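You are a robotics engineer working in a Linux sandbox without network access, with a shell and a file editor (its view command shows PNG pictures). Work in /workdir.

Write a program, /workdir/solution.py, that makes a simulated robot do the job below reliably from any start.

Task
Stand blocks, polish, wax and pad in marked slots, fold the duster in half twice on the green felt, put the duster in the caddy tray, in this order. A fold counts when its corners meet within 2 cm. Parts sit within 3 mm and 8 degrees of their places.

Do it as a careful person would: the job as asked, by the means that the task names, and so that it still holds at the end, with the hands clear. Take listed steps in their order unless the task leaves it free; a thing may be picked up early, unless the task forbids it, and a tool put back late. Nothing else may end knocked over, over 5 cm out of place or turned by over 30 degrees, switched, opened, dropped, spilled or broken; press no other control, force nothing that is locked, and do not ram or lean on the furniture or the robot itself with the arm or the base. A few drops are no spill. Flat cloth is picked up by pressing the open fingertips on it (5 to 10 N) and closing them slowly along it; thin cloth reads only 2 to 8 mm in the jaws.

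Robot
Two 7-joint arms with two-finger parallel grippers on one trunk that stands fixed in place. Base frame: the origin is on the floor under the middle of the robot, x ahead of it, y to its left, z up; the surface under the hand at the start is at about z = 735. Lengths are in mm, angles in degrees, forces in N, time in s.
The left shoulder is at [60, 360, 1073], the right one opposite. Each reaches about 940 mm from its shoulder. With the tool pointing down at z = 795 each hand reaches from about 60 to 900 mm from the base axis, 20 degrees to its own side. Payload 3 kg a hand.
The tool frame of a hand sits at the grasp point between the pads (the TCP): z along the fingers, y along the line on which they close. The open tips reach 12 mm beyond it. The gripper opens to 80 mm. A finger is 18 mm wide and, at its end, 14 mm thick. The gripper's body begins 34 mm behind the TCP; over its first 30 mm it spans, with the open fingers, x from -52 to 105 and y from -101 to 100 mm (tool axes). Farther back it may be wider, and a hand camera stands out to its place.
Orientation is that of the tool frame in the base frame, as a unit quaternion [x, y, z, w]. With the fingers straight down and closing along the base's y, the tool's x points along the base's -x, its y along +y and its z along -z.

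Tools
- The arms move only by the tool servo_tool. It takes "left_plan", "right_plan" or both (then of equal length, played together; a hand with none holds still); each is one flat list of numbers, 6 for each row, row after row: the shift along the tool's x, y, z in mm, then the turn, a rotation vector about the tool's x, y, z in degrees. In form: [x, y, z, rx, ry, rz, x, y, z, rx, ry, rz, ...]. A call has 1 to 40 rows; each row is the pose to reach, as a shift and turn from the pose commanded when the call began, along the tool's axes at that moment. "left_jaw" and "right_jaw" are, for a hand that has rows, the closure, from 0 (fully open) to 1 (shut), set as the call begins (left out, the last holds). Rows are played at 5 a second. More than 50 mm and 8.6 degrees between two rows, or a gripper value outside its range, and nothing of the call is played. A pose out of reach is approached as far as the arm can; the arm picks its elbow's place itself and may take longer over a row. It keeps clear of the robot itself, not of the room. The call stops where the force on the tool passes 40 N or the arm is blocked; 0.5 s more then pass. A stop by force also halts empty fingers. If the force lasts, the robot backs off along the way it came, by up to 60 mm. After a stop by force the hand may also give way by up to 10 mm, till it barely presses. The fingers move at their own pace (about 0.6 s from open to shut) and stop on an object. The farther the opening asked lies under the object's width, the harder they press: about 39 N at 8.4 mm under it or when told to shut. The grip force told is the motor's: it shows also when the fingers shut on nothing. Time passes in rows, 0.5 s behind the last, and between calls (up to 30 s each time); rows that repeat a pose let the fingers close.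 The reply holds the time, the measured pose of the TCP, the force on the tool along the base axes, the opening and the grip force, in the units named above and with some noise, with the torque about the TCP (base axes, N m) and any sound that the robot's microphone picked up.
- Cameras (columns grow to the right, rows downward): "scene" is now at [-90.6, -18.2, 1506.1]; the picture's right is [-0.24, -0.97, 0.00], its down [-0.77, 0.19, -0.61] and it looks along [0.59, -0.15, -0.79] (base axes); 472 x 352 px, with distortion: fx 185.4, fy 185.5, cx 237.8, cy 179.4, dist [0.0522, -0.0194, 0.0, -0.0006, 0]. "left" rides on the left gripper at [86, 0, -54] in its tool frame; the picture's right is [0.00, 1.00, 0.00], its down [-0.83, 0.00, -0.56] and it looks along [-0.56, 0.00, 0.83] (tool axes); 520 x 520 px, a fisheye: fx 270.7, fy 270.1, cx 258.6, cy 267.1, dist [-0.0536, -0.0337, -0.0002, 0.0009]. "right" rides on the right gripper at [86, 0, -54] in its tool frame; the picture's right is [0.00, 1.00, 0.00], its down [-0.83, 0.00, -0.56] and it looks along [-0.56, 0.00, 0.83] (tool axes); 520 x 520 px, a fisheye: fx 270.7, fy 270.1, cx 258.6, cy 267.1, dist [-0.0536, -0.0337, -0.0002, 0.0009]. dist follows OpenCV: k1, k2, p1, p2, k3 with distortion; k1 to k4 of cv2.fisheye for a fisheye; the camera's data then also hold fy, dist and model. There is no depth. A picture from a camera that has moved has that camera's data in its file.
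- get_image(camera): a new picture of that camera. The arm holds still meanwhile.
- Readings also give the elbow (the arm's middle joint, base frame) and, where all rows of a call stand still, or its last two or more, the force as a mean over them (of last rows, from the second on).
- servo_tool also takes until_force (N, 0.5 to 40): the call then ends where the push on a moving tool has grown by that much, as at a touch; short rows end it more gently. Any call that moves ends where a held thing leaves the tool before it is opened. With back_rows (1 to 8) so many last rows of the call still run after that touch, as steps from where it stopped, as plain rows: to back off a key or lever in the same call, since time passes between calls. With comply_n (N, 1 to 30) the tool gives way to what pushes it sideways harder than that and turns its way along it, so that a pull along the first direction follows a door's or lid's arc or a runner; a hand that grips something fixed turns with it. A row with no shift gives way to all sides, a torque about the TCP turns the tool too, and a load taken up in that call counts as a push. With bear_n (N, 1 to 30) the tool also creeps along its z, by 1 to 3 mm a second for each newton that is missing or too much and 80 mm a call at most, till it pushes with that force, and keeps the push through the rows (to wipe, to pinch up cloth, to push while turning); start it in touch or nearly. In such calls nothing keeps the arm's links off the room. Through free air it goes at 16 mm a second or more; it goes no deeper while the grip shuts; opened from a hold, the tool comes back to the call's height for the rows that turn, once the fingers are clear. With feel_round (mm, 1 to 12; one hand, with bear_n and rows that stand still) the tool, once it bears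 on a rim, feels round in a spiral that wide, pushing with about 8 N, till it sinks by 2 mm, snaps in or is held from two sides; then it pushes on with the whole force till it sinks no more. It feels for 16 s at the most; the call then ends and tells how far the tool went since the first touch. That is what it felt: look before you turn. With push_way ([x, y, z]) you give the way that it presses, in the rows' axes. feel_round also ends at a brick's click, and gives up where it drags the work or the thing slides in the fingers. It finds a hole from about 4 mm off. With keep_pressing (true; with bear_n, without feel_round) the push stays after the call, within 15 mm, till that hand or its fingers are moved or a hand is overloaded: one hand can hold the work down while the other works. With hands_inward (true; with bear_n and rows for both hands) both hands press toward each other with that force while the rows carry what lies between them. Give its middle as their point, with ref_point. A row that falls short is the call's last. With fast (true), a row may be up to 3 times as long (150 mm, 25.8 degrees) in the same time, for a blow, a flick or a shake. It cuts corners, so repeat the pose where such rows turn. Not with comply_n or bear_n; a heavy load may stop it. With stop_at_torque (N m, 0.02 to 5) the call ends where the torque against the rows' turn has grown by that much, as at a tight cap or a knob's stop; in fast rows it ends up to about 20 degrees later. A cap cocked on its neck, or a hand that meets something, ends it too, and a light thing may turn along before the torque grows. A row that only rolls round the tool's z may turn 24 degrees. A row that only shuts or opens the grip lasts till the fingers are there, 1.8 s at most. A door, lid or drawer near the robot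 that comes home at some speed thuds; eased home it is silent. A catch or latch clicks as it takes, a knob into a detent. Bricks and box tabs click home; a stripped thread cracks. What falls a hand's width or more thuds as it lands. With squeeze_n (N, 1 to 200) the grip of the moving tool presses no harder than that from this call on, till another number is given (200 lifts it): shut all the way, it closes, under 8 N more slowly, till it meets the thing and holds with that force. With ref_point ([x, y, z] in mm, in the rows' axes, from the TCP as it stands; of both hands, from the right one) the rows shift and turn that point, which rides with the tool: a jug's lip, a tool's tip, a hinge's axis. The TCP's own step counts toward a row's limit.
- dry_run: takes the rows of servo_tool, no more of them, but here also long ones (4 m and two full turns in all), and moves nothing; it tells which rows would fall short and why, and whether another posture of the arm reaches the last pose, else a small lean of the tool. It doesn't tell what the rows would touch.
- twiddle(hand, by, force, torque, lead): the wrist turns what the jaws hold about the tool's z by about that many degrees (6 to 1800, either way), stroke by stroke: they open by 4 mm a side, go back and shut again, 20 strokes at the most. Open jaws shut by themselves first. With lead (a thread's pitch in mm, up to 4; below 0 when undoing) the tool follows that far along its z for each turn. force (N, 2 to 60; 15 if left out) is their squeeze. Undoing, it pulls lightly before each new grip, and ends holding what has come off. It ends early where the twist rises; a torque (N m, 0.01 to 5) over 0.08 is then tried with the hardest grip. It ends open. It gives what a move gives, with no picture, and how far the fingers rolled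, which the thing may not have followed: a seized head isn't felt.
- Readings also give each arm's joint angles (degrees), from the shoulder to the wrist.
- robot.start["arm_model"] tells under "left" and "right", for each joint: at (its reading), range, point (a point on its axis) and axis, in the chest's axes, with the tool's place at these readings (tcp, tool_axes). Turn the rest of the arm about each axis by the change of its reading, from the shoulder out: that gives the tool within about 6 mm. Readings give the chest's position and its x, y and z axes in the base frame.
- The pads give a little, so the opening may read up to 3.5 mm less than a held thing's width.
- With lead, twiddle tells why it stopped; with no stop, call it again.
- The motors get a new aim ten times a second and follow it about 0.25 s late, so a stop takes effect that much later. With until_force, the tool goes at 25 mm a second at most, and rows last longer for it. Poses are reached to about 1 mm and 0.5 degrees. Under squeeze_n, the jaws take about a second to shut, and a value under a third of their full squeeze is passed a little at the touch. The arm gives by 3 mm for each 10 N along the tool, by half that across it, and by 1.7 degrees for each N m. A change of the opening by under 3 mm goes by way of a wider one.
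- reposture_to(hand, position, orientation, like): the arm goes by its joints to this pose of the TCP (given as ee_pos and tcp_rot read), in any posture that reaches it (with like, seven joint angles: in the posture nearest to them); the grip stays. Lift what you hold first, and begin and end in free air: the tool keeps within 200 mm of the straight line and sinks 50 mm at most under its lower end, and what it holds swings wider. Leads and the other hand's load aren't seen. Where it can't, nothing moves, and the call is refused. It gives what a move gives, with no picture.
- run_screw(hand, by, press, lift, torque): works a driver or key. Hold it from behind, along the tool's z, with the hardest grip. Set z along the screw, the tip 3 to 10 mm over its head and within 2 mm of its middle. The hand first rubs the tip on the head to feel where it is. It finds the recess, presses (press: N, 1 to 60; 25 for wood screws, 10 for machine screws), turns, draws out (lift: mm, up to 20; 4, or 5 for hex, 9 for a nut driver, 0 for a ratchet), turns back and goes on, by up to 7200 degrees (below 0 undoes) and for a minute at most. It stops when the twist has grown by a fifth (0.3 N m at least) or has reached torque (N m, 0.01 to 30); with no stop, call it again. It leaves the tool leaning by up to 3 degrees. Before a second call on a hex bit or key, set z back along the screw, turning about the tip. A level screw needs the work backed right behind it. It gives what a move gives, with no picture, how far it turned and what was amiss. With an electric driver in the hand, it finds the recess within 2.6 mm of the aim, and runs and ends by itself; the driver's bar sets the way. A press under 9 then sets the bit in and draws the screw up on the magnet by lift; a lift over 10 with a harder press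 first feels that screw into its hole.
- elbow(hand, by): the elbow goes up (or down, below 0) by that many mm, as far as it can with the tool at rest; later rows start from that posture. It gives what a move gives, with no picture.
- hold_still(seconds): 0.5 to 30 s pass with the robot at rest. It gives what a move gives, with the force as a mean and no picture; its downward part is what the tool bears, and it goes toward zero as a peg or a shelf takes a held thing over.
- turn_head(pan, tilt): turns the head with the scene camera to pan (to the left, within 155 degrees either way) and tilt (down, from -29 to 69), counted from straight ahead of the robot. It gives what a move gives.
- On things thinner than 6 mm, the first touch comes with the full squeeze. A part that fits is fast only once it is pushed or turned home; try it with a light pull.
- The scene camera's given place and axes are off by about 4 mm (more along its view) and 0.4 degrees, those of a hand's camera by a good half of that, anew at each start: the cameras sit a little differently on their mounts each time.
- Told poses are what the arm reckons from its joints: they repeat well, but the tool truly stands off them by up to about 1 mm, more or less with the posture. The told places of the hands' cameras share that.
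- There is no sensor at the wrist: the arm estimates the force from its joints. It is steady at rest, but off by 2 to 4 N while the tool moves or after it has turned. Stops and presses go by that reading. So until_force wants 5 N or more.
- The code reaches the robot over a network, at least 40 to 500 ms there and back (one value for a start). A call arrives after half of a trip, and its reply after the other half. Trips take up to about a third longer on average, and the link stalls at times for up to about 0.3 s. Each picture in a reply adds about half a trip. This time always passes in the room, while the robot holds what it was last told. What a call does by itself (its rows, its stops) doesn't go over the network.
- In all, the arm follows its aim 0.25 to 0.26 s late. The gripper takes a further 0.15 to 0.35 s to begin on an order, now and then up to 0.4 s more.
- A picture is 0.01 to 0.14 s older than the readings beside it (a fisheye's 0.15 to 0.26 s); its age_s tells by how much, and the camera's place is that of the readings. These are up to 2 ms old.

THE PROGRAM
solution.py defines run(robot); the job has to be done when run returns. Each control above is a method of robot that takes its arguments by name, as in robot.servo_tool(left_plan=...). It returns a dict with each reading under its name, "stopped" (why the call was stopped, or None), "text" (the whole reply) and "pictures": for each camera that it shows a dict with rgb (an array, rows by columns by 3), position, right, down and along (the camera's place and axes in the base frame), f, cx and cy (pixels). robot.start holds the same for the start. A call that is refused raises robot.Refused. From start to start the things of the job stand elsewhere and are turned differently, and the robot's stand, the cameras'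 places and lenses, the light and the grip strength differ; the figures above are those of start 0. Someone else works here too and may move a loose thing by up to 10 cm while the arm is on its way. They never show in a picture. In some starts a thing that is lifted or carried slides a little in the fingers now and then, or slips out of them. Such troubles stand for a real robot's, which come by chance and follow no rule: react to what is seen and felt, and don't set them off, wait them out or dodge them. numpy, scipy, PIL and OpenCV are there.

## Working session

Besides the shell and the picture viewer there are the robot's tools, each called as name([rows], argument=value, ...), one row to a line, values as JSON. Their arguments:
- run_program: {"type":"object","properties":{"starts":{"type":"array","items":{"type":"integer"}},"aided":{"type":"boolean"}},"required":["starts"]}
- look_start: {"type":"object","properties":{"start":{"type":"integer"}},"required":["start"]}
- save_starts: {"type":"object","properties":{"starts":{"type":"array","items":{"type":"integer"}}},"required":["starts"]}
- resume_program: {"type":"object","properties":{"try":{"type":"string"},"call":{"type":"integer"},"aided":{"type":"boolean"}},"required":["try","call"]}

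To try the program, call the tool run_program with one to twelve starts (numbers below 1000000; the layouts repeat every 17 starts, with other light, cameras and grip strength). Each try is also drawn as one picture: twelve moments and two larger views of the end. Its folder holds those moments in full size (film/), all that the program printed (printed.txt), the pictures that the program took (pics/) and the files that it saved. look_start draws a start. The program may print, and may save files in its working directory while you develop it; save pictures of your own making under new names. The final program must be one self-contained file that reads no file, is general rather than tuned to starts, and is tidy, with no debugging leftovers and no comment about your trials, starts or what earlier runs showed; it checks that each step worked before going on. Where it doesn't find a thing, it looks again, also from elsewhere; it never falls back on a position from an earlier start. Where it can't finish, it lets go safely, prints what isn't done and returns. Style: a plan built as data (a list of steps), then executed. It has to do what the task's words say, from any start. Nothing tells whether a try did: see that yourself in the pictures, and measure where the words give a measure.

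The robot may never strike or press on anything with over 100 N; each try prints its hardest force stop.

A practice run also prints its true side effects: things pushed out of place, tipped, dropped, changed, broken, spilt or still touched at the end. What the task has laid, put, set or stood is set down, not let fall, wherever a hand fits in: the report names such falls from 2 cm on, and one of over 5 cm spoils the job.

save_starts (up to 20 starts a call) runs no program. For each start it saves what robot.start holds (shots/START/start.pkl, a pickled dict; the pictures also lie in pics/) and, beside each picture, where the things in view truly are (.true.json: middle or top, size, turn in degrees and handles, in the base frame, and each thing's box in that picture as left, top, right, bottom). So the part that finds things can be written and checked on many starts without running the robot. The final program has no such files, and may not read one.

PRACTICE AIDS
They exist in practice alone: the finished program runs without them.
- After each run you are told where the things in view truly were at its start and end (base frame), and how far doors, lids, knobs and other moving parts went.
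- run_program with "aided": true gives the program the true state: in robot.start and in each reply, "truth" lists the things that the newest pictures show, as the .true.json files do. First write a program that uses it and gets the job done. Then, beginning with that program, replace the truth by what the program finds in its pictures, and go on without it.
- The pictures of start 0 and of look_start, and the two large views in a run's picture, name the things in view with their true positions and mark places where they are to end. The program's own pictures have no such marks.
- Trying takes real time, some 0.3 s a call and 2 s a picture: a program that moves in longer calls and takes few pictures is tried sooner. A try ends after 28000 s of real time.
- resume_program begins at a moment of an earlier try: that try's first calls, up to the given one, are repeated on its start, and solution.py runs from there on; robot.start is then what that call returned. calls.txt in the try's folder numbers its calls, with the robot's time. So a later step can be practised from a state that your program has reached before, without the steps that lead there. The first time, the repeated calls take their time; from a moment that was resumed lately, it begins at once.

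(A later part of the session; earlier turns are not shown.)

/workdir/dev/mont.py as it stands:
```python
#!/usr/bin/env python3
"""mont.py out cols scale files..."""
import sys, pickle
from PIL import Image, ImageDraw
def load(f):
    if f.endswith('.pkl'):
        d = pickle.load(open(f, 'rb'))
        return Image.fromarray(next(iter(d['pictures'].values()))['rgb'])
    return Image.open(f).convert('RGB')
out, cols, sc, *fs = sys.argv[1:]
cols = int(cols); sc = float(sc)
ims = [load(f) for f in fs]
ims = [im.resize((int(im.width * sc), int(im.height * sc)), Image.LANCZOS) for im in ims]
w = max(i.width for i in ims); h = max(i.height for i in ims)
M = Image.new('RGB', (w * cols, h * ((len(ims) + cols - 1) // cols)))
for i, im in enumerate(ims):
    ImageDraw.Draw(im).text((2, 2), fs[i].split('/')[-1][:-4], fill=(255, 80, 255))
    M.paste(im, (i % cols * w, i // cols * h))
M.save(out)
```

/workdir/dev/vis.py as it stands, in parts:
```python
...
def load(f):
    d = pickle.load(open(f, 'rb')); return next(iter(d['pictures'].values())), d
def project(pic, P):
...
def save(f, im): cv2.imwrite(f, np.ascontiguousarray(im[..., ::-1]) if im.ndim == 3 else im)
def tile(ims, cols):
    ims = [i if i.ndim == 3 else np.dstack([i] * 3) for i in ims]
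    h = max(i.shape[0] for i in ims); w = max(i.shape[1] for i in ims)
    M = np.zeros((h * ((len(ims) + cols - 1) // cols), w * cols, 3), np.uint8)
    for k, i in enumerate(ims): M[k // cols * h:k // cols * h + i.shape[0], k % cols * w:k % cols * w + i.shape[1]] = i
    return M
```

run_program(starts=[17,21,28,25], aided=true)

```text
start 17: the program ran to its end; ended at 206 s after 115 calls; force stops 0; side effects: none; picture: runs/005_start17/film.png
truly, at the start (base frame, mm): purple sanding block middle [532.0, -40.0, 767.0], turned 147.0 degrees; red sanding block middle [501.0, 110.0, 765.0], turned -5.0 degrees; orange sanding block middle [480.0, -145.0, 767.0], turned -20.0 degrees; green sanding block middle [601.0, 94.0, 765.0], turned -21.0 degrees; blue sanding block middle [357.0, 90.0, 765.0], turned 53.0 degrees; polish bottle middle [425.0, 128.0, 782.0], turned 83.0 degrees; wax tin middle [379.0, -54.0, 764.0], turned 166.0 degrees; buffing pad middle [454.0, 64.0, 773.0], turned -90.0 degrees; duster middle [707.0, 128.0, 750.0], its own corners [[655.0, 195.0, 736.0], [723.0, 233.0, 741.0], [724.0, 43.0, 736.0], [643.0, 49.0, 736.0]], 29% lying open; green felt top [514.0, -156.0, 737.0], turned 90.0 degrees; caddy tray top [626.0, -486.0, 741.0], turned -90.0 degrees; finishing caddy middle [542.0, -486.0, 752.0], turned -90.0 degrees; door lever middle [922.0, 412.0, 1021.0], turned to -0.0 degrees (shut 0.0, open 40.0)
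truly, at the end (base frame, mm): purple sanding block middle [385.0, -391.0, 773.0], turned 90.0 degrees; red sanding block middle [501.0, 110.0, 765.0], turned -5.0 degrees; orange sanding block middle [387.0, -486.0, 773.0], turned -90.0 degrees; green sanding block middle [388.0, -533.0, 773.0], turned -90.0 degrees; blue sanding block middle [357.0, 90.0, 765.0], turned 53.0 degrees; polish bottle middle [465.0, -406.0, 790.0], turned 113.0 degrees; wax tin middle [467.0, -485.0, 770.0], turned -145.0 degrees; buffing pad middle [467.0, -563.0, 781.0], turned -55.0 degrees; duster middle [707.0, 128.0, 750.0], its own corners [[655.0, 195.0, 736.0], [723.0, 233.0, 741.0], [724.0, 43.0, 736.0], [643.0, 49.0, 736.0]], 29% lying open; green felt top [514.0, -156.0, 737.0], turned 90.0 degrees; caddy tray top [621.0, -484.0, 741.0], turned -90.0 degrees; finishing caddy middle [537.0, -484.0, 752.0], turned -90.0 degrees; blue work t-shirt middle [479.0, -898.0, 785.0], its own corners (two of the hem, then the upper outer ends) [[436.0, -997.0, 741.0], [455.0, -965.0, 740.0], [519.0, -995.0, 769.0], [505.0, -995.0, 743.0]], the middle of its top edge [501.0, -840.0, 818.0], 12% lying open; washing basket middle [485.0, -895.0, 777.0], turned -180.0 degrees
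truly, parts that move: door lever turns from 0 (shut) to 40 (open) degrees: -0 at the start, -0 to -0 on the way, -0 at the end

start 21: the program ran to its end; ended at 194 s after 122 calls; force stops 0; side effects: none; picture: runs/005_start21/film.png
truly, at the start (base frame, mm): purple sanding block middle [336.0, 137.0, 765.0], turned 4.0 degrees; red sanding block middle [459.0, 110.0, 765.0], turned 147.0 degrees; orange sanding block middle [533.0, 113.0, 765.0], turned 74.0 degrees; green sanding block middle [307.0, 223.0, 765.0], turned -150.0 degrees; blue sanding block middle [397.0, 117.0, 765.0], turned 22.0 degrees; polish bottle middle [421.0, 239.0, 782.0], turned 91.0 degrees; wax tin middle [535.0, 171.0, 762.0], turned -102.0 degrees; buffing pad middle [352.0, 28.0, 775.0], turned 10.0 degrees; duster middle [670.0, 109.0, 751.0], its own corners [[597.0, 180.0, 740.0], [685.0, 197.0, 736.0], [668.0, 49.0, 736.0], [594.0, 55.0, 738.0]], 24% lying open; green felt top [464.0, -106.0, 737.0], turned 90.0 degrees; caddy tray top [576.0, -436.0, 741.0], turned -90.0 degrees; finishing caddy middle [492.0, -436.0, 752.0], turned -90.0 degrees; door lever middle [872.0, 462.0, 1021.0], turned to -0.0 degrees (shut 0.0, open 40.0)
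truly, at the end (base frame, mm): purple sanding block middle [339.0, -339.0, 773.0], turned -91.0 degrees; red sanding block middle [338.0, -386.0, 773.0], turned 89.0 degrees; orange sanding block middle [533.0, 113.0, 765.0], turned 74.0 degrees; green sanding block middle [339.0, -481.0, 773.0], turned 90.0 degrees; blue sanding block middle [338.0, -528.0, 773.0], turned -91.0 degrees; polish bottle middle [418.0, -356.0, 790.0], turned 140.0 degrees; wax tin middle [417.0, -435.0, 770.0], turned -63.0 degrees; buffing pad middle [416.0, -512.0, 781.0], turned 57.0 degrees; duster middle [670.0, 109.0, 751.0], its own corners [[597.0, 180.0, 740.0], [685.0, 197.0, 736.0], [668.0, 49.0, 736.0], [594.0, 55.0, 738.0]], 24% lying open; green felt top [464.0, -106.0, 737.0], turned 90.0 degrees; caddy tray top [572.0, -436.0, 741.0], turned -91.0 degrees; finishing caddy middle [488.0, -435.0, 752.0], turned -91.0 degrees; blue work t-shirt middle [429.0, -848.0, 785.0], its own corners (two of the hem, then the upper outer ends) [[386.0, -947.0, 741.0], [405.0, -915.0, 740.0], [469.0, -945.0, 769.0], [455.0, -945.0, 743.0]], the middle of its top edge [451.0, -790.0, 818.0], 12% lying open; washing basket middle [435.0, -845.0, 777.0], turned -180.0 degrees
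truly, parts that move: door lever turns from 0 (shut) to 40 (open) degrees: -0 at the start, -0 to -0 on the way, -0 at the end

start 28: the program crashed; ended at 0 s after 0 calls; force stops 0; side effects: none; picture: runs/005_start28/film.png
truly, at the start (base frame, mm): purple sanding block middle [378.0, 11.0, 767.0], turned 9.0 degrees; red sanding block middle [509.0, 240.0, 765.0], turned -142.0 degrees; orange sanding block middle [416.0, 279.0, 765.0], turned 173.0 degrees; green sanding block middle [484.0, 55.0, 767.0], turned 94.0 degrees; blue sanding block middle [489.0, 173.0, 765.0], turned -102.0 degrees; polish bottle middle [570.0, 246.0, 782.0], turned -79.0 degrees; wax tin middle [401.0, 190.0, 762.0], turned 154.0 degrees; buffing pad middle [311.0, 203.0, 773.0], turned -74.0 degrees; duster middle [684.0, 224.0, 752.0], its own corners [[620.0, 305.0, 736.0], [704.0, 322.0, 746.0], [693.0, 132.0, 736.0], [584.0, 206.0, 736.0]], 26% lying open; green felt top [464.0, -56.0, 737.0], turned 90.0 degrees; caddy tray top [576.0, -386.0, 741.0], turned -90.0 degrees; door lever middle [872.0, 512.0, 1021.0], turned to -0.0 degrees (shut 0.0, open 40.0)
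truly, at the end (base frame, mm): purple sanding block middle [378.0, 11.0, 767.0], turned 9.0 degrees; red sanding block middle [509.0, 240.0, 765.0], turned -142.0 degrees; orange sanding block middle [416.0, 279.0, 765.0], turned 173.0 degrees; green sanding block middle [484.0, 55.0, 767.0], turned 94.0 degrees; blue sanding block middle [489.0, 173.0, 765.0], turned -102.0 degrees; polish bottle middle [570.0, 246.0, 782.0], turned -79.0 degrees; wax tin middle [401.0, 190.0, 762.0], turned 154.0 degrees; buffing pad middle [311.0, 203.0, 773.0], turned -74.0 degrees; duster middle [684.0, 224.0, 752.0], its own corners [[620.0, 305.0, 736.0], [704.0, 322.0, 746.0], [693.0, 132.0, 736.0], [584.0, 206.0, 736.0]], 26% lying open; green felt top [464.0, -56.0, 737.0], turned 90.0 degrees; caddy tray top [576.0, -386.0, 741.0], turned -90.0 degrees; door lever middle [872.0, 512.0, 1021.0], turned to -0.0 degrees (shut 0.0, open 40.0)
truly, parts that move: door lever turns from 0 (shut) to 40 (open) degrees: -0 at the start, -0 to -0 on the way, -0 at the end
Traceback (most recent call last):
  File "solution.py", line 102, in run
    upd(); f = np.array(T['green felt']['top']); c = np.array(T['finishing caddy']['centre'])
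                                                              ~^^^^^^^^^^^^^^^^^^^
KeyError: 'finishing caddy'

start 25: the program ran to its end; ended at 189 s after 120 calls; force stops 0; side effects: none; picture: runs/005_start25/film.png
truly, at the start (base frame, mm): purple sanding block middle [515.0, 131.0, 765.0], turned 112.0 degrees; red sanding block middle [372.0, 81.0, 765.0], turned 175.0 degrees; orange sanding block middle [437.0, 70.0, 765.0], turned -103.0 degrees; green sanding block middle [461.0, -34.0, 767.0], turned 120.0 degrees; blue sanding block middle [668.0, -34.0, 767.0], turned -112.0 degrees; polish bottle middle [662.0, 186.0, 782.0], turned -52.0 degrees; wax tin middle [626.0, 94.0, 762.0], turned 32.0 degrees; buffing pad middle [567.0, -63.0, 775.0], turned 69.0 degrees; duster middle [772.0, 54.0, 752.0], its own corners [[701.0, 139.0, 745.0], [786.0, 150.0, 736.0], [789.0, -40.0, 736.0], [682.0, 39.0, 736.0]], 26% lying open; green felt top [564.0, -156.0, 737.0], turned 90.0 degrees; caddy tray top [676.0, -486.0, 741.0], turned -90.0 degrees; finishing caddy middle [592.0, -486.0, 752.0], turned -90.0 degrees; door lever middle [972.0, 412.0, 1021.0], turned to -0.0 degrees (shut 0.0, open 40.0)
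truly, at the end (base frame, mm): purple sanding block middle [442.0, -391.0, 773.0], turned 90.0 degrees; red sanding block middle [442.0, -438.0, 773.0], turned 90.0 degrees; orange sanding block middle [441.0, -486.0, 773.0], turned -90.0 degrees; green sanding block middle [441.0, -534.0, 773.0], turned 90.0 degrees; blue sanding block middle [442.0, -581.0, 773.0], turned -90.0 degrees; polish bottle middle [662.0, 186.0, 782.0], turned -52.0 degrees; wax tin middle [520.0, -485.0, 770.0], turned 82.0 degrees; buffing pad middle [522.0, -564.0, 781.0], turned 119.0 degrees; duster middle [772.0, 54.0, 752.0], its own corners [[701.0, 139.0, 745.0], [786.0, 150.0, 736.0], [789.0, -40.0, 736.0], [682.0, 39.0, 736.0]], 26% lying open; green felt top [564.0, -156.0, 737.0], turned 90.0 degrees; caddy tray top [676.0, -486.0, 741.0], turned -90.0 degrees; finishing caddy middle [592.0, -486.0, 752.0], turned -90.0 degrees; blue work t-shirt middle [529.0, -898.0, 785.0], its own corners (two of the hem, then the upper outer ends) [[486.0, -997.0, 741.0], [505.0, -965.0, 740.0], [569.0, -995.0, 769.0], [555.0, -995.0, 743.0]], the middle of its top edge [551.0, -840.0, 818.0], 12% lying open; washing basket middle [535.0, -895.0, 777.0], turned -180.0 degrees
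truly, parts that move: door lever turns from 0 (shut) to 40 (open) degrees: -0 at the start, -0 to -0 on the way, -0 at the end
```

```bash
cd /workdir/runs; sed 's/; the commanded.*//' 005_start21/printed.txt | cut -c1-260 | head -48; grep -h -E "MOVED|LOST|tight|far" 005_start*/printed.txt | grep -v stopped; grep -h wall 005_start*/printed.txt | awk '{print $NF}' | sort -n | tail -3; df -h /workdir | tail -1; du -sh 005*
```

```text
purple shut t 26.3 right [336.1 136.7 785.4] F [-2.   2.8 -2.1] w 19.5 g 41.9 q [47.6, 32.3, 12.3, 121.7, -14.6, 27.2, -23.0] wall 26.4
   err [0.3 0.  0.1] [ 0.  -0.1  0. ]
   err [0.3 0.  0.1] [0. 0. 0.]
   err [-0.7  0.3  0. ] [0. 0. 0.]
   true [342.0, -340.0, 811.0] -90.0 0 slot [ 342. -340.]
  stopped: stopped in row 5 (right hand): the force on the tool changed by as much as was asked
purple in t 36.3 right [ 341.2 -340.8  818.2] F [-1.  -1.3  3.1] w 19.5 g 41.6 q [-55.4, -7.9, 72.7, 173.9, 41.3, 11.2, -23.6] wall 38.1
None []
purple felt t 44.6 right [ 341.  -342.   793.2] F [-1.  -0.3  9.3] w 19.5 g 42.2 q [-131.9, -7.3, 151.9, 169.9, 63.0, 4.7, -42.6] wall 48.4
  stopped: stopped in row 2 (right hand): the force on the tool changed by as much as was asked
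purple in t 45.6 right [ 341.  -342.2  793.3] F [-0.9 -0.9  4.6] w 19.5 g 42.1 q [-131.6, -7.2, 151.6, 170.0, 62.6, 4.7, -42.3] wall 50.0
   end [341.0, -341.0, 773.0] -90.0 0
red shut t 56.6 right [460.1 110.  785. ] F [-1.6  2.2 -1.7] w 19.5 g 41.8 q [-76.5, -62.9, 120.3, 106.0, 67.7, 55.9, -45.1] wall 61.7
   err [-0.2 -0.3  0.4] [ 0.  -0.1 -0.2]
   err [0.4 0.3 0.2] [ 0.  -0.1  0.3]
   err [0.4 0.3 0.1] [ 0.  -0.1 -0.2]
   true [342.0, -388.0, 811.0] 90.0 0 slot [ 342. -388.]
  stopped: stopped in row 11 (right hand): the force on the tool changed by as much as was asked
red in t 66.9 right [ 342.  -388.1  793. ] F [-0.1  1.1  1.4] w 19.5 g 42.2 q [-87.3, -35.5, 106.8, 166.1, 86.5, 33.9, -62.7] wall 76.2
   end [341.0, -388.0, 773.0] 90.0 0
orange tight
green shut t 76.3 right [307.2 222.2 785.1] F [-2.6  3.2 -2.9] w 19.5 g 42.0 q [-66.9, -56.8, 129.0, 103.2, 57.6, 50.5, -86.1] wall 86.0
   err [0.6 0.3 0. ] [0.5 0.1 0. ]
   err [ 0.2 -0.2  0.3] [-0.2  0.2  0. ]
   err [-1.  -0.5  0.4] [-0.3 -0.3  0. ]
   true [342.0, -484.0, 811.0] 90.0 0 slot [ 342. -484.]
  stopped: stopped in row 11 (right hand): the force on the tool changed by as much as was asked
green in t 87.7 right [ 342.1 -483.7  793.2] F [-0.7 -0.9  3. ] w 19.5 g 41.6 q [-137.5, -13.5, 129.7, 165.4, 60.3, 12.1, -66.7] wall 102.9
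   end [343.0, -483.0, 773.0] 90.0 0
blue shut t 97.2 right [398.3 117.6 785.3] F [-3.1  2.3 -2.3] w 19.5 g 42.3 q [-79.5, -46.8, 134.5, 114.9, 52.4, 40.8, -90.5] wall 114.1
   err [ 0.4 -0.3 -0.3] [ 0.1 -0.5  0. ]
   err [-0.4 -0.1 -0.1] [0.2 0.1 0. ]
   err [0.4 0.1 0.2] [-0.3  0.2  0. ]
   true [342.0, -532.0, 811.0] -90.0 0 slot [ 342. -532.]
  stopped: stopped in row 11 (right hand): the force on the tool changed by as much as was asked
blue in t 108.4 right [ 342.1 -530.7  793.3] F [0.2 0.9 0.3] w 19.5 g 42.1 q [-84.0, 12.5, 40.0, 163.4, -49.5, 10.4, 4.2] wall 130.5
   end [342.0, -531.0, 773.0] -90.0 0
polish shut t 119.8 right [421.9 239.6 798.9] F [-0.7  1.1 -1.6] w 35.2 g 42.1 q [-81.8, -64.2, 127.7, 85.7, 56.6, 59.0, -9.0] wall 141.3
   err [-0.5  0.   0.1] [0.4 0.1 0.2]
   err [ 0.5 -0.2 -0.2] [-0.2  0.1  0.1]
   err [ 0.5 -0.1 -0.2] [-0.2  0.1  0.1]
   true [420.0, -357.0, 827.0] 141.0 0 slot [ 420. -356.]
  stopped: stopped in row 11 (right hand): the force on the tool changed by as much as was asked
polish in t 130.7 right [ 420.3 -356.2  806.8] F [ 0.5 -0.8  1.6] w 35.2 g 42.2 q [-53.3, 11.8, 44.9, 160.3, -36.2, 14.0, -63.7] wall 153.1
   end [420.0, -357.0, 790.0] 141.0 0
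wax shut t 140.8 right [535.2 171.5 781.1] F [ 1.6 -1.4  2.4] w 43.2 g 42.2 q [-98.4, -63.7, 135.1, 81.6, 50.0, 55.6, -26.0] wall 163.4
   err [0.4 0.3 0.3] [ 0.3 -0.   0.1]
   err [ 0.1 -0.6  0. ] [-0.2  0.1  0.1]
red tight
blue tight
orange tight
polish far
220.4
225.2
226.6
/dev/vda        252G  1.6G   80G   2% /
38M	005_start17
43M	005_start21
44M	005_start25
4.1M	005_start28
```

```bash
cd /workdir/runs; grep -v -E "err|stopped" 005_start17/printed.txt | sed 's/ q .*//' | cut -c1-160 | head -40; cd 005_start25; ls *.pkl | tr '\n' ' '; ../../dev/mont.py /tmp/a.png 4 0.75 p00[1-9]*.pkl p010*.pkl *held_wax.pkl *held_pad.pkl *hover_pad.pkl ../005_start21/*{hover,held,low}_polish.pkl
```

```text
purple shut t 26.4 right [532.1 -40.3 787.6] F [0.7 1.9 2. ] w 19.6 g 26.9
   true [391.0, -390.0, 811.0] 90.0 0 slot [ 392. -390.]
purple in t 35.1 right [ 392.  -390.2  819.2] F [-0.2 -2.5  1.2] w 19.6 g 25.7
None []
purple felt t 55.3 right [ 385.3 -390.4  793.5] F [ 4.2 -6.7  5.7] w 19.6 g 25.4
purple in t 56.4 right [ 385.4 -390.5  793.5] F [-0.6 -0.9  1.4] w 19.6 g 26.3
   end [385.0, -391.0, 773.0] 90.0 0
red tight
orange shut t 65.1 right [ 479.6 -145.   786.7] F [2.6 1.3 0.4] w 19.6 g 25.9
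   true [392.0, -486.0, 811.0] -90.0 0 slot [ 392. -486.]
orange in t 74.0 right [ 392.  -486.7  818.6] F [-1.5 -0.5  0.6] w 19.6 g 26.1
orange felt t 83.5 right [ 386.9 -485.6  792.8] F [-1.7 -1.1  0.4] w 19.6 g 26.2
orange in t 84.5 right [ 386.8 -485.6  792.8] F [-0.5  0.   1.8] w 19.6 g 26.5
   end [387.0, -486.0, 773.0] -90.0 0
green shut t 94.1 right [600.6  94.1 785.5] F [1.5 3.9 1. ] w 19.6 g 25.9
   true [392.0, -534.0, 810.0] -90.0 0 slot [ 392. -534.]
green in t 104.1 right [ 392.3 -534.2  819.3] F [0.5 0.8 0.6] w 19.6 g 25.8
green felt t 110.5 right [ 388.1 -532.7  793.3] F [-0.9  0.4  1.8] w 19.6 g 26.0
green in t 111.6 right [ 388.  -532.7  793.3] F [-0.4 -0.3  0.9] w 19.6 g 26.4
   end [388.0, -533.0, 773.0] -90.0 0
blue tight
polish shut t 121.7 right [425.6 127.2 797.7] F [1.8 1.6 0.3] w 35.6 g 26.0
   true [470.0, -406.0, 829.0] 113.0 0 slot [ 470. -406.]
polish in t 131.0 right [ 469.9 -405.8  831.7] F [ 0.2 -0.4  1.1] w 35.6 g 26.0
polish felt t 139.8 right [ 465.6 -406.1  805.8] F [ 1.3 -1.1  0.1] w 35.6 g 25.6
polish in t 140.8 right [ 465.6 -406.   805.8] F [-0.3  0.   0.8] w 35.6 g 26.2
   end [465.0, -406.0, 790.0] 113.0 0
wax shut t 149.8 right [378.6 -54.5 782.4] F [-1.6  0.  -0.8] w 43.0 g 25.4
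   true [471.0, -485.0, 808.0] -145.0 0 slot [ 470. -486.]
wax in t 158.8 right [ 471.4 -486.1  814.7] F [0.  0.8 1.1] w 43.0 g 26.0
wax felt t 164.5 right [ 467.3 -485.5  788.8] F [-0.5  1.1  1.3] w 43.0 g 25.9
wax in t 165.6 right [ 467.3 -485.5  788.8] F [-0.6 -0.1  0.5] w 43.0 g 25.9
   end [467.0, -485.0, 770.0] -145.0 0
buffing shut t 175.3 right [454.8  64.3 781.4] F [ 0.2 -0.8 -0.2] w 39.3 g 26.1
   true [470.0, -567.0, 819.0] -40.0 1 slot [ 470. -566.]
buffing in t 184.9 right [ 470.4 -567.1  815.3] F [-0.8 -1.   1.5] w 39.3 g 26.6
None []
buffing felt t 202.1 right [ 472.9 -565.   814.9] F [-2.7 -2.9  8.2] w 39.3 g 26.0
buffing in t 203.1 right [ 473.  -564.8  815.1] F [ 0.2 -0.4  0.5] w 39.3 g 26.4
   end [467.0, -563.0, 781.0] -55.0 0
p001_left_survey.pkl p002_left_survey.pkl p003_right_survey.pkl p004_right_cal.pkl p005_right_cal.pkl p006_right_cal.pkl p007_right_hover_purple.pkl p008_right_low_purple.pkl p009_right_held_purple.pkl p010_right_done_purple.pkl p011_right_hover_red.pkl p012_right_low_red.pkl p013_right_held_red.pkl p014_right_done_red.pkl p015_right_hover_orange.pkl p016_right_low_orange.pkl p017_right_held_orange.pkl p018_right_done_orange.pkl p019_right_hover_green.pkl p020_right_low_green.pkl p021_right_held_green.pkl p022_right_done_green.pkl p023_right_hover_blue.pkl p024_right_low_blue.pkl p025_right_held_blue.pkl p026_right_done_blue.pkl p027_right_hover_wax.pkl p028_right_low_wax.pkl p029_right_held_wax.pkl p030_right_done_wax.pkl p031_right_hover_buffing.pkl p032_right_low_buffing.pkl p033_right_held_buffing.pkl p034_right_done_buffing.pkl Traceback (most recent call last):
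  File "/workdir/runs/005_start25/../../dev/mont.py", line 12, in <module>
    ims = [load(f) for f in fs]
           ~~~~^^^
  File "/workdir/runs/005_start25/../../dev/mont.py", line 7, in load
    d = pickle.load(open(f, 'rb'))
                    ~~~~^^^^^^^^^
FileNotFoundError: [Errno 2] No such file or directory: '*held_pad.pkl'
```

View /tmp/a.png

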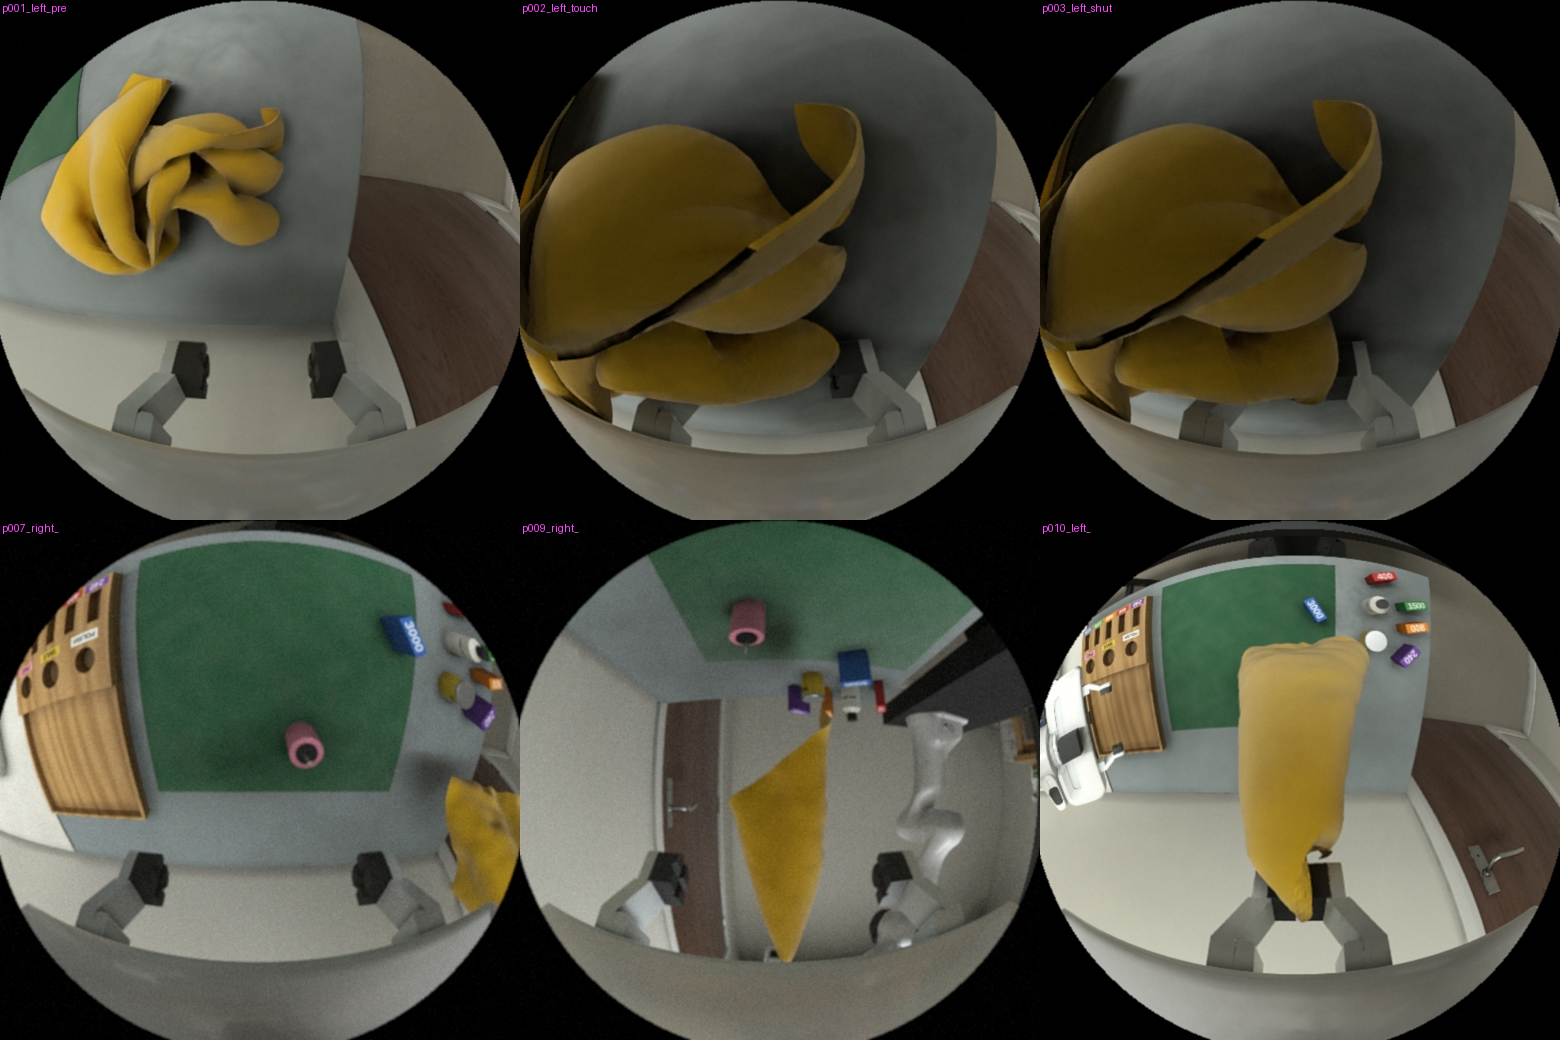

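```bash
cd /workdir/runs/005_start25; ../../dev/mont.py /tmp/a.png 4 0.75 p00[1-9]*.pkl p010*.pkl *held_wax.pkl *held_buffing.pkl *hover_buffing.pkl ../005_start21/*{hover,held,low}_polish.pkl
```

```text
(no output)
```

View /tmp/a.png

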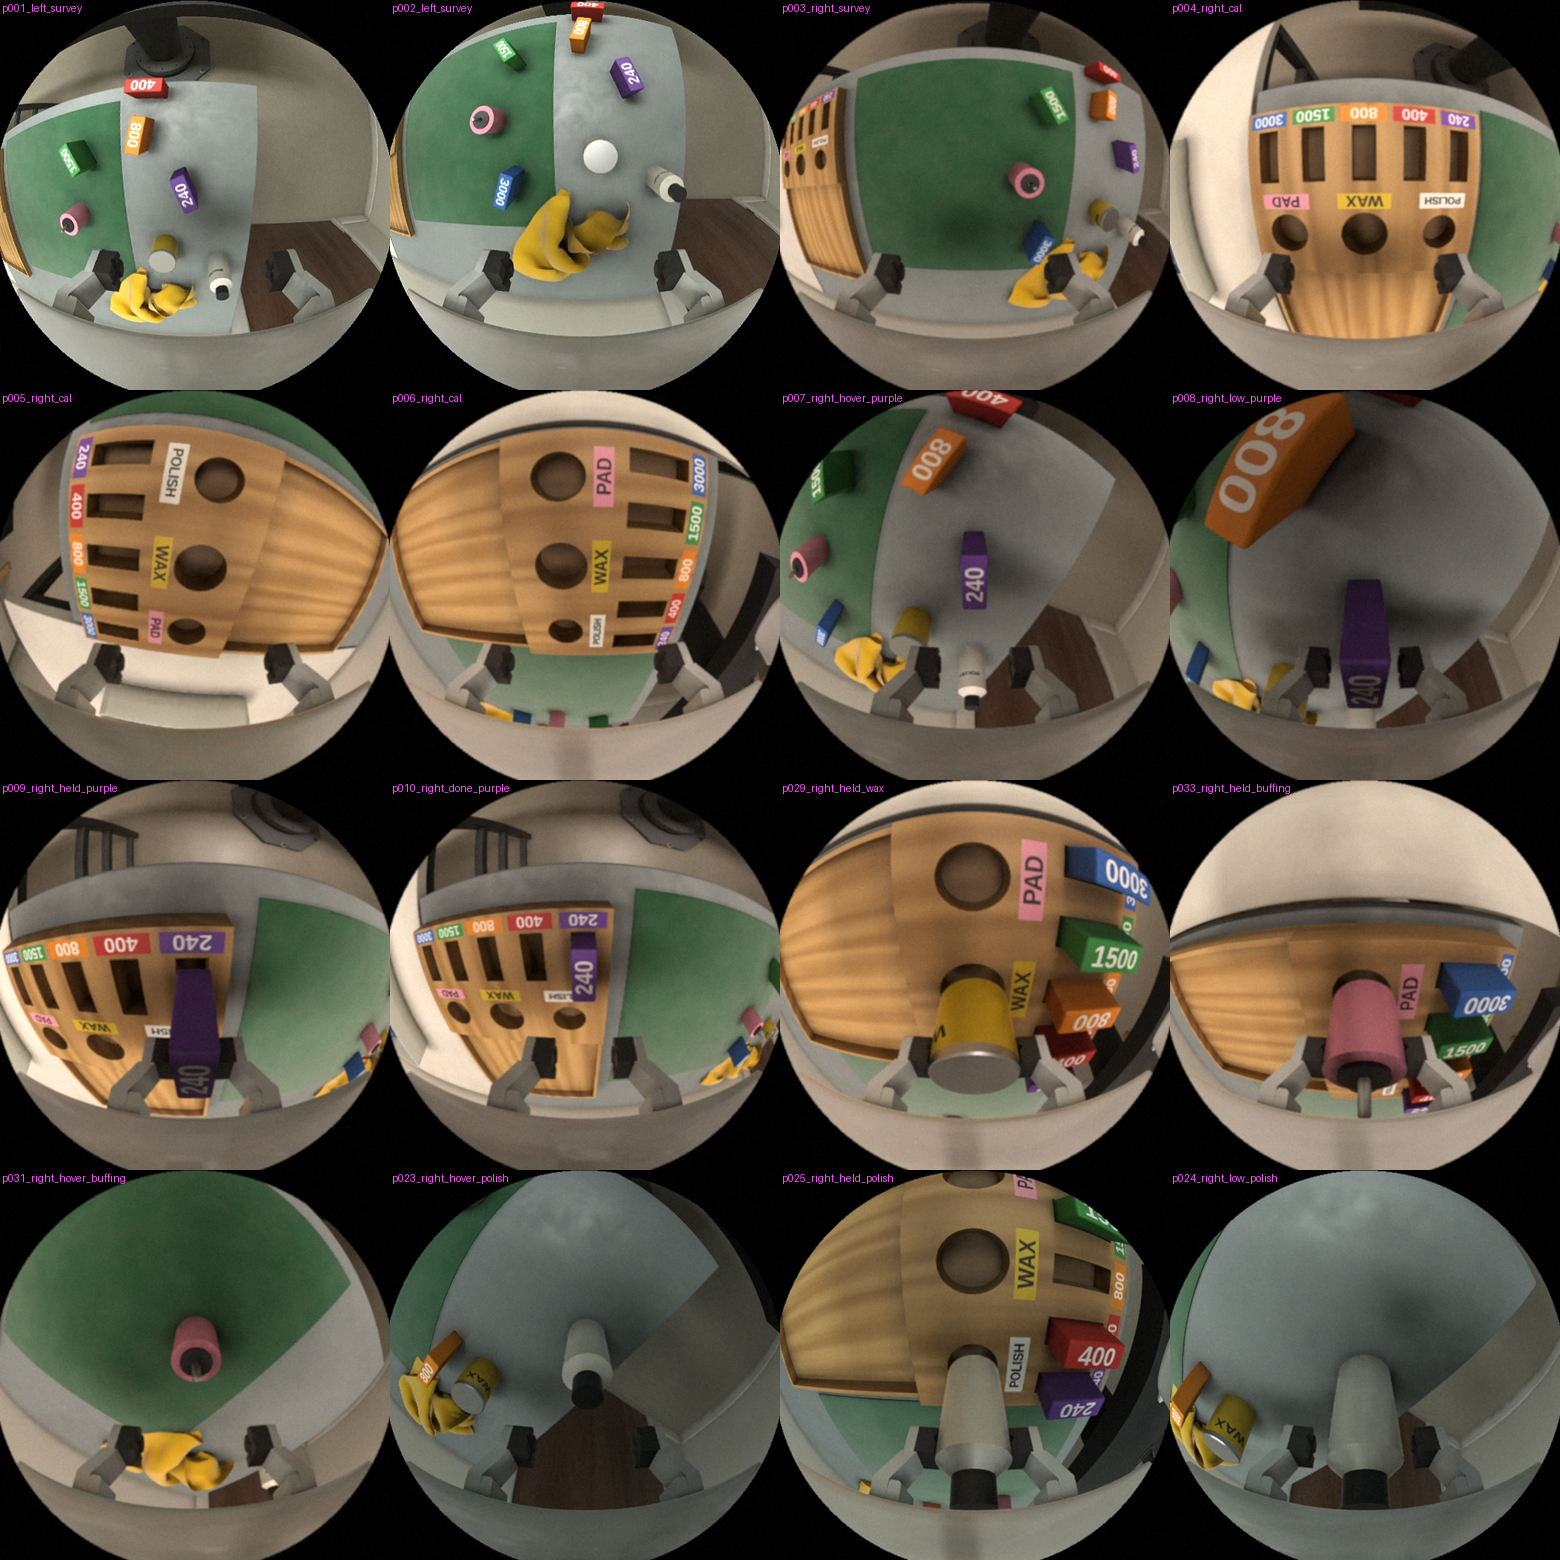

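```bash
cd /workdir/dev; cat > data.py <<'EOF'
import glob, json, pickle, numpy as np
def shots():
    for d in sorted(glob.glob('/workdir/shots/*'), key=lambda s: int(s.split('/')[-1])):
        rep = pickle.load(open(d + '/start.pkl', 'rb')); th = {}
        for c in ['scene', 'left', 'right']:
            for t in json.load(open(f'{d}/pics/000_{c}.true.json'))['things']: th[t['name'].split()[0] if t['name'] not in ('green felt', 'blue work t-shirt') else t['name'].split()[1]] = t
        th['pad'] = th.get('buffing')
        yield d.split('/')[-1], rep, th
def truth(rep):
    th = {(t['name'].split()[0] if t['name'] not in ('green felt', 'blue work t-shirt') else t['name'].split()[1]): t for t in rep.get('truth') or []}
    if 'buffing' in th: th['pad'] = th['buffing']
    return th
def rd(f): return pickle.load(open(f, 'rb'))
EOF
python3 - <<'EOF'
from data import *; from vis import *
import collections
S=collections.defaultdict(list)
items=[(rep['pictures'][c],th) for _,rep,th in shots() for c in ('left','right')]
for f in glob.glob('../runs/005*/*survey.pkl')+glob.glob('../runs/005*/*hover*.pkl'):
    p,d=load(f); items.append((p,truth(d)))
def add(k,p,hsv,P):
    uv=project(p,P)
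    if (np.hypot(uv[:,0]-260,uv[:,1]-260)<240).all() and uv[:,1].max()<330:
        v=hsv[uv[:,1].round().astype(int),uv[:,0].round().astype(int)].copy()
        if k.split()[0] in('red','pad'): v[:,0]=(v[:,0]+180)%360-180
        S[k].append(np.median(v,0))
for p,th in items:
    hsv=cv2.cvtColor(cv2.GaussianBlur(p['rgb'].astype(np.float32)/255,(0,0),.8),cv2.COLOR_RGB2HSV)
    for k in 'purple red orange green blue polish wax pad'.split():
        t=th.get(k)
        if not t: continue
        c=np.array([*t['centre'][:2],t['foot_top_z'][0]])
        if c[1]<-250: continue
        d=p['position']-c; d[2]=0; L=np.linalg.norm(d); d/=L
        if L>70: add(k+' side',p,hsv,[c+d*(t['size'][0]/2)+(0,0,z) for z in (8,14,20,26,32)])
        if k=='polish': add('cap',p,hsv,[c+(0,0,88)]); add('shoulder',p,hsv,[c+d*15+(0,0,74)])
    f=np.array(th['felt']['top']) if 'felt' in th else None
    if f is not None:
        for o in [(0,-100,0),(-150,0,0),(100,100,0)]: add('felt',p,hsv,f+o+np.random.randn(15,3)*(15,15,0))
        for o in [(-150,300,0),(250,0,0),(0,-198,0)]: add('table',p,hsv,f+o+np.random.randn(15,3)*(25,3,0))
        add('wood',p,hsv,f+(100,-330,4)+np.random.randn(15,3)*(25,25,0))
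    if 'duster' in th: add('duster',p,hsv,np.array(th['duster']['centre'])+np.random.randn(15,3)*(15,25,0))
for k,v in S.items():
    q=np.percentile(v,[3,15,50,85,97],axis=0); print('%-12s'%k,len(v),'H',q[:,0].round(),'S',q[:,1].round(2),'V',q[:,2].round(2))
ims=[]
for f,k in [('005_start21/p025_right_held_polish','polish'),('005_start25/p029_right_held_wax','wax'),('005_start25/p033_right_held_buffing','pad')]:
    p,d=load('../runs/'+f+'.pkl'); im=cv2.resize(p['rgb'][220:460,180:340],None,fx=3,fy=3,interpolation=cv2.INTER_CUBIC); ims.append(im)
p,d=load('../runs/003_start0/p008_left_parts.pkl'); ims.append(cv2.resize(p['rgb'][220:380,175:335],None,fx=3,fy=3,interpolation=cv2.INTER_CUBIC))
save('/tmp/a.png',cv2.resize(tile(ims,4),None,fx=.75,fy=.75))
EOF
```

```text
purple side  36 H [257. 260. 266. 271. 292.] S [0.38 0.46 0.5  0.54 0.56] V [0.15 0.2  0.24 0.3  0.54]
red side     32 H [-9.  0.  3.  5.  8.] S [0.62 0.66 0.71 0.75 0.78] V [0.19 0.25 0.32 0.47 0.65]
orange side  37 H [26. 27. 29. 31. 57.] S [0.45 0.75 0.8  0.82 0.84] V [0.24 0.28 0.37 0.51 0.66]
green side   31 H [109. 113. 123. 131. 135.] S [0.48 0.51 0.56 0.6  0.66] V [0.12 0.17 0.23 0.31 0.41]
polish side  38 H [ 25.  39.  71. 161. 314.] S [0.03 0.06 0.09 0.15 0.27] V [0.26 0.31 0.39 0.5  0.71]
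cap          30 H [ 30.  43. 136. 208. 237.] S [0.02 0.03 0.06 0.13 0.15] V [0.08 0.13 0.2  0.34 0.49]
shoulder     34 H [ 41.  46.  62. 177. 192.] S [0.02 0.04 0.07 0.11 0.15] V [0.51 0.58 0.74 0.94 0.96]
wax side     42 H [36. 43. 48. 53. 55.] S [0.42 0.56 0.72 0.8  0.81] V [0.2  0.25 0.35 0.42 0.6 ]
pad side     37 H [-24. -21.  -7.   1.   5.] S [0.29 0.32 0.35 0.38 0.41] V [0.25 0.27 0.32 0.39 0.5 ]
felt         106 H [112. 127. 137. 148. 205.] S [0.23 0.28 0.34 0.41 0.44] V [0.23 0.29 0.36 0.47 0.56]
table        77 H [ 39.  73. 155. 198. 204.] S [0.04 0.04 0.08 0.14 0.16] V [0.29 0.33 0.46 0.61 0.69]
wood         20 H [32. 34. 35. 36. 38.] S [0.42 0.44 0.48 0.5  0.53] V [0.5  0.56 0.64 0.71 0.82]
duster       29 H [40. 42. 44. 46. 48.] S [0.61 0.69 0.74 0.77 0.8 ] V [0.44 0.47 0.67 0.83 0.96]
blue side    38 H [212. 214. 217. 218. 220.] S [0.56 0.58 0.66 0.69 0.7 ] V [0.19 0.23 0.28 0.38 0.53]
```

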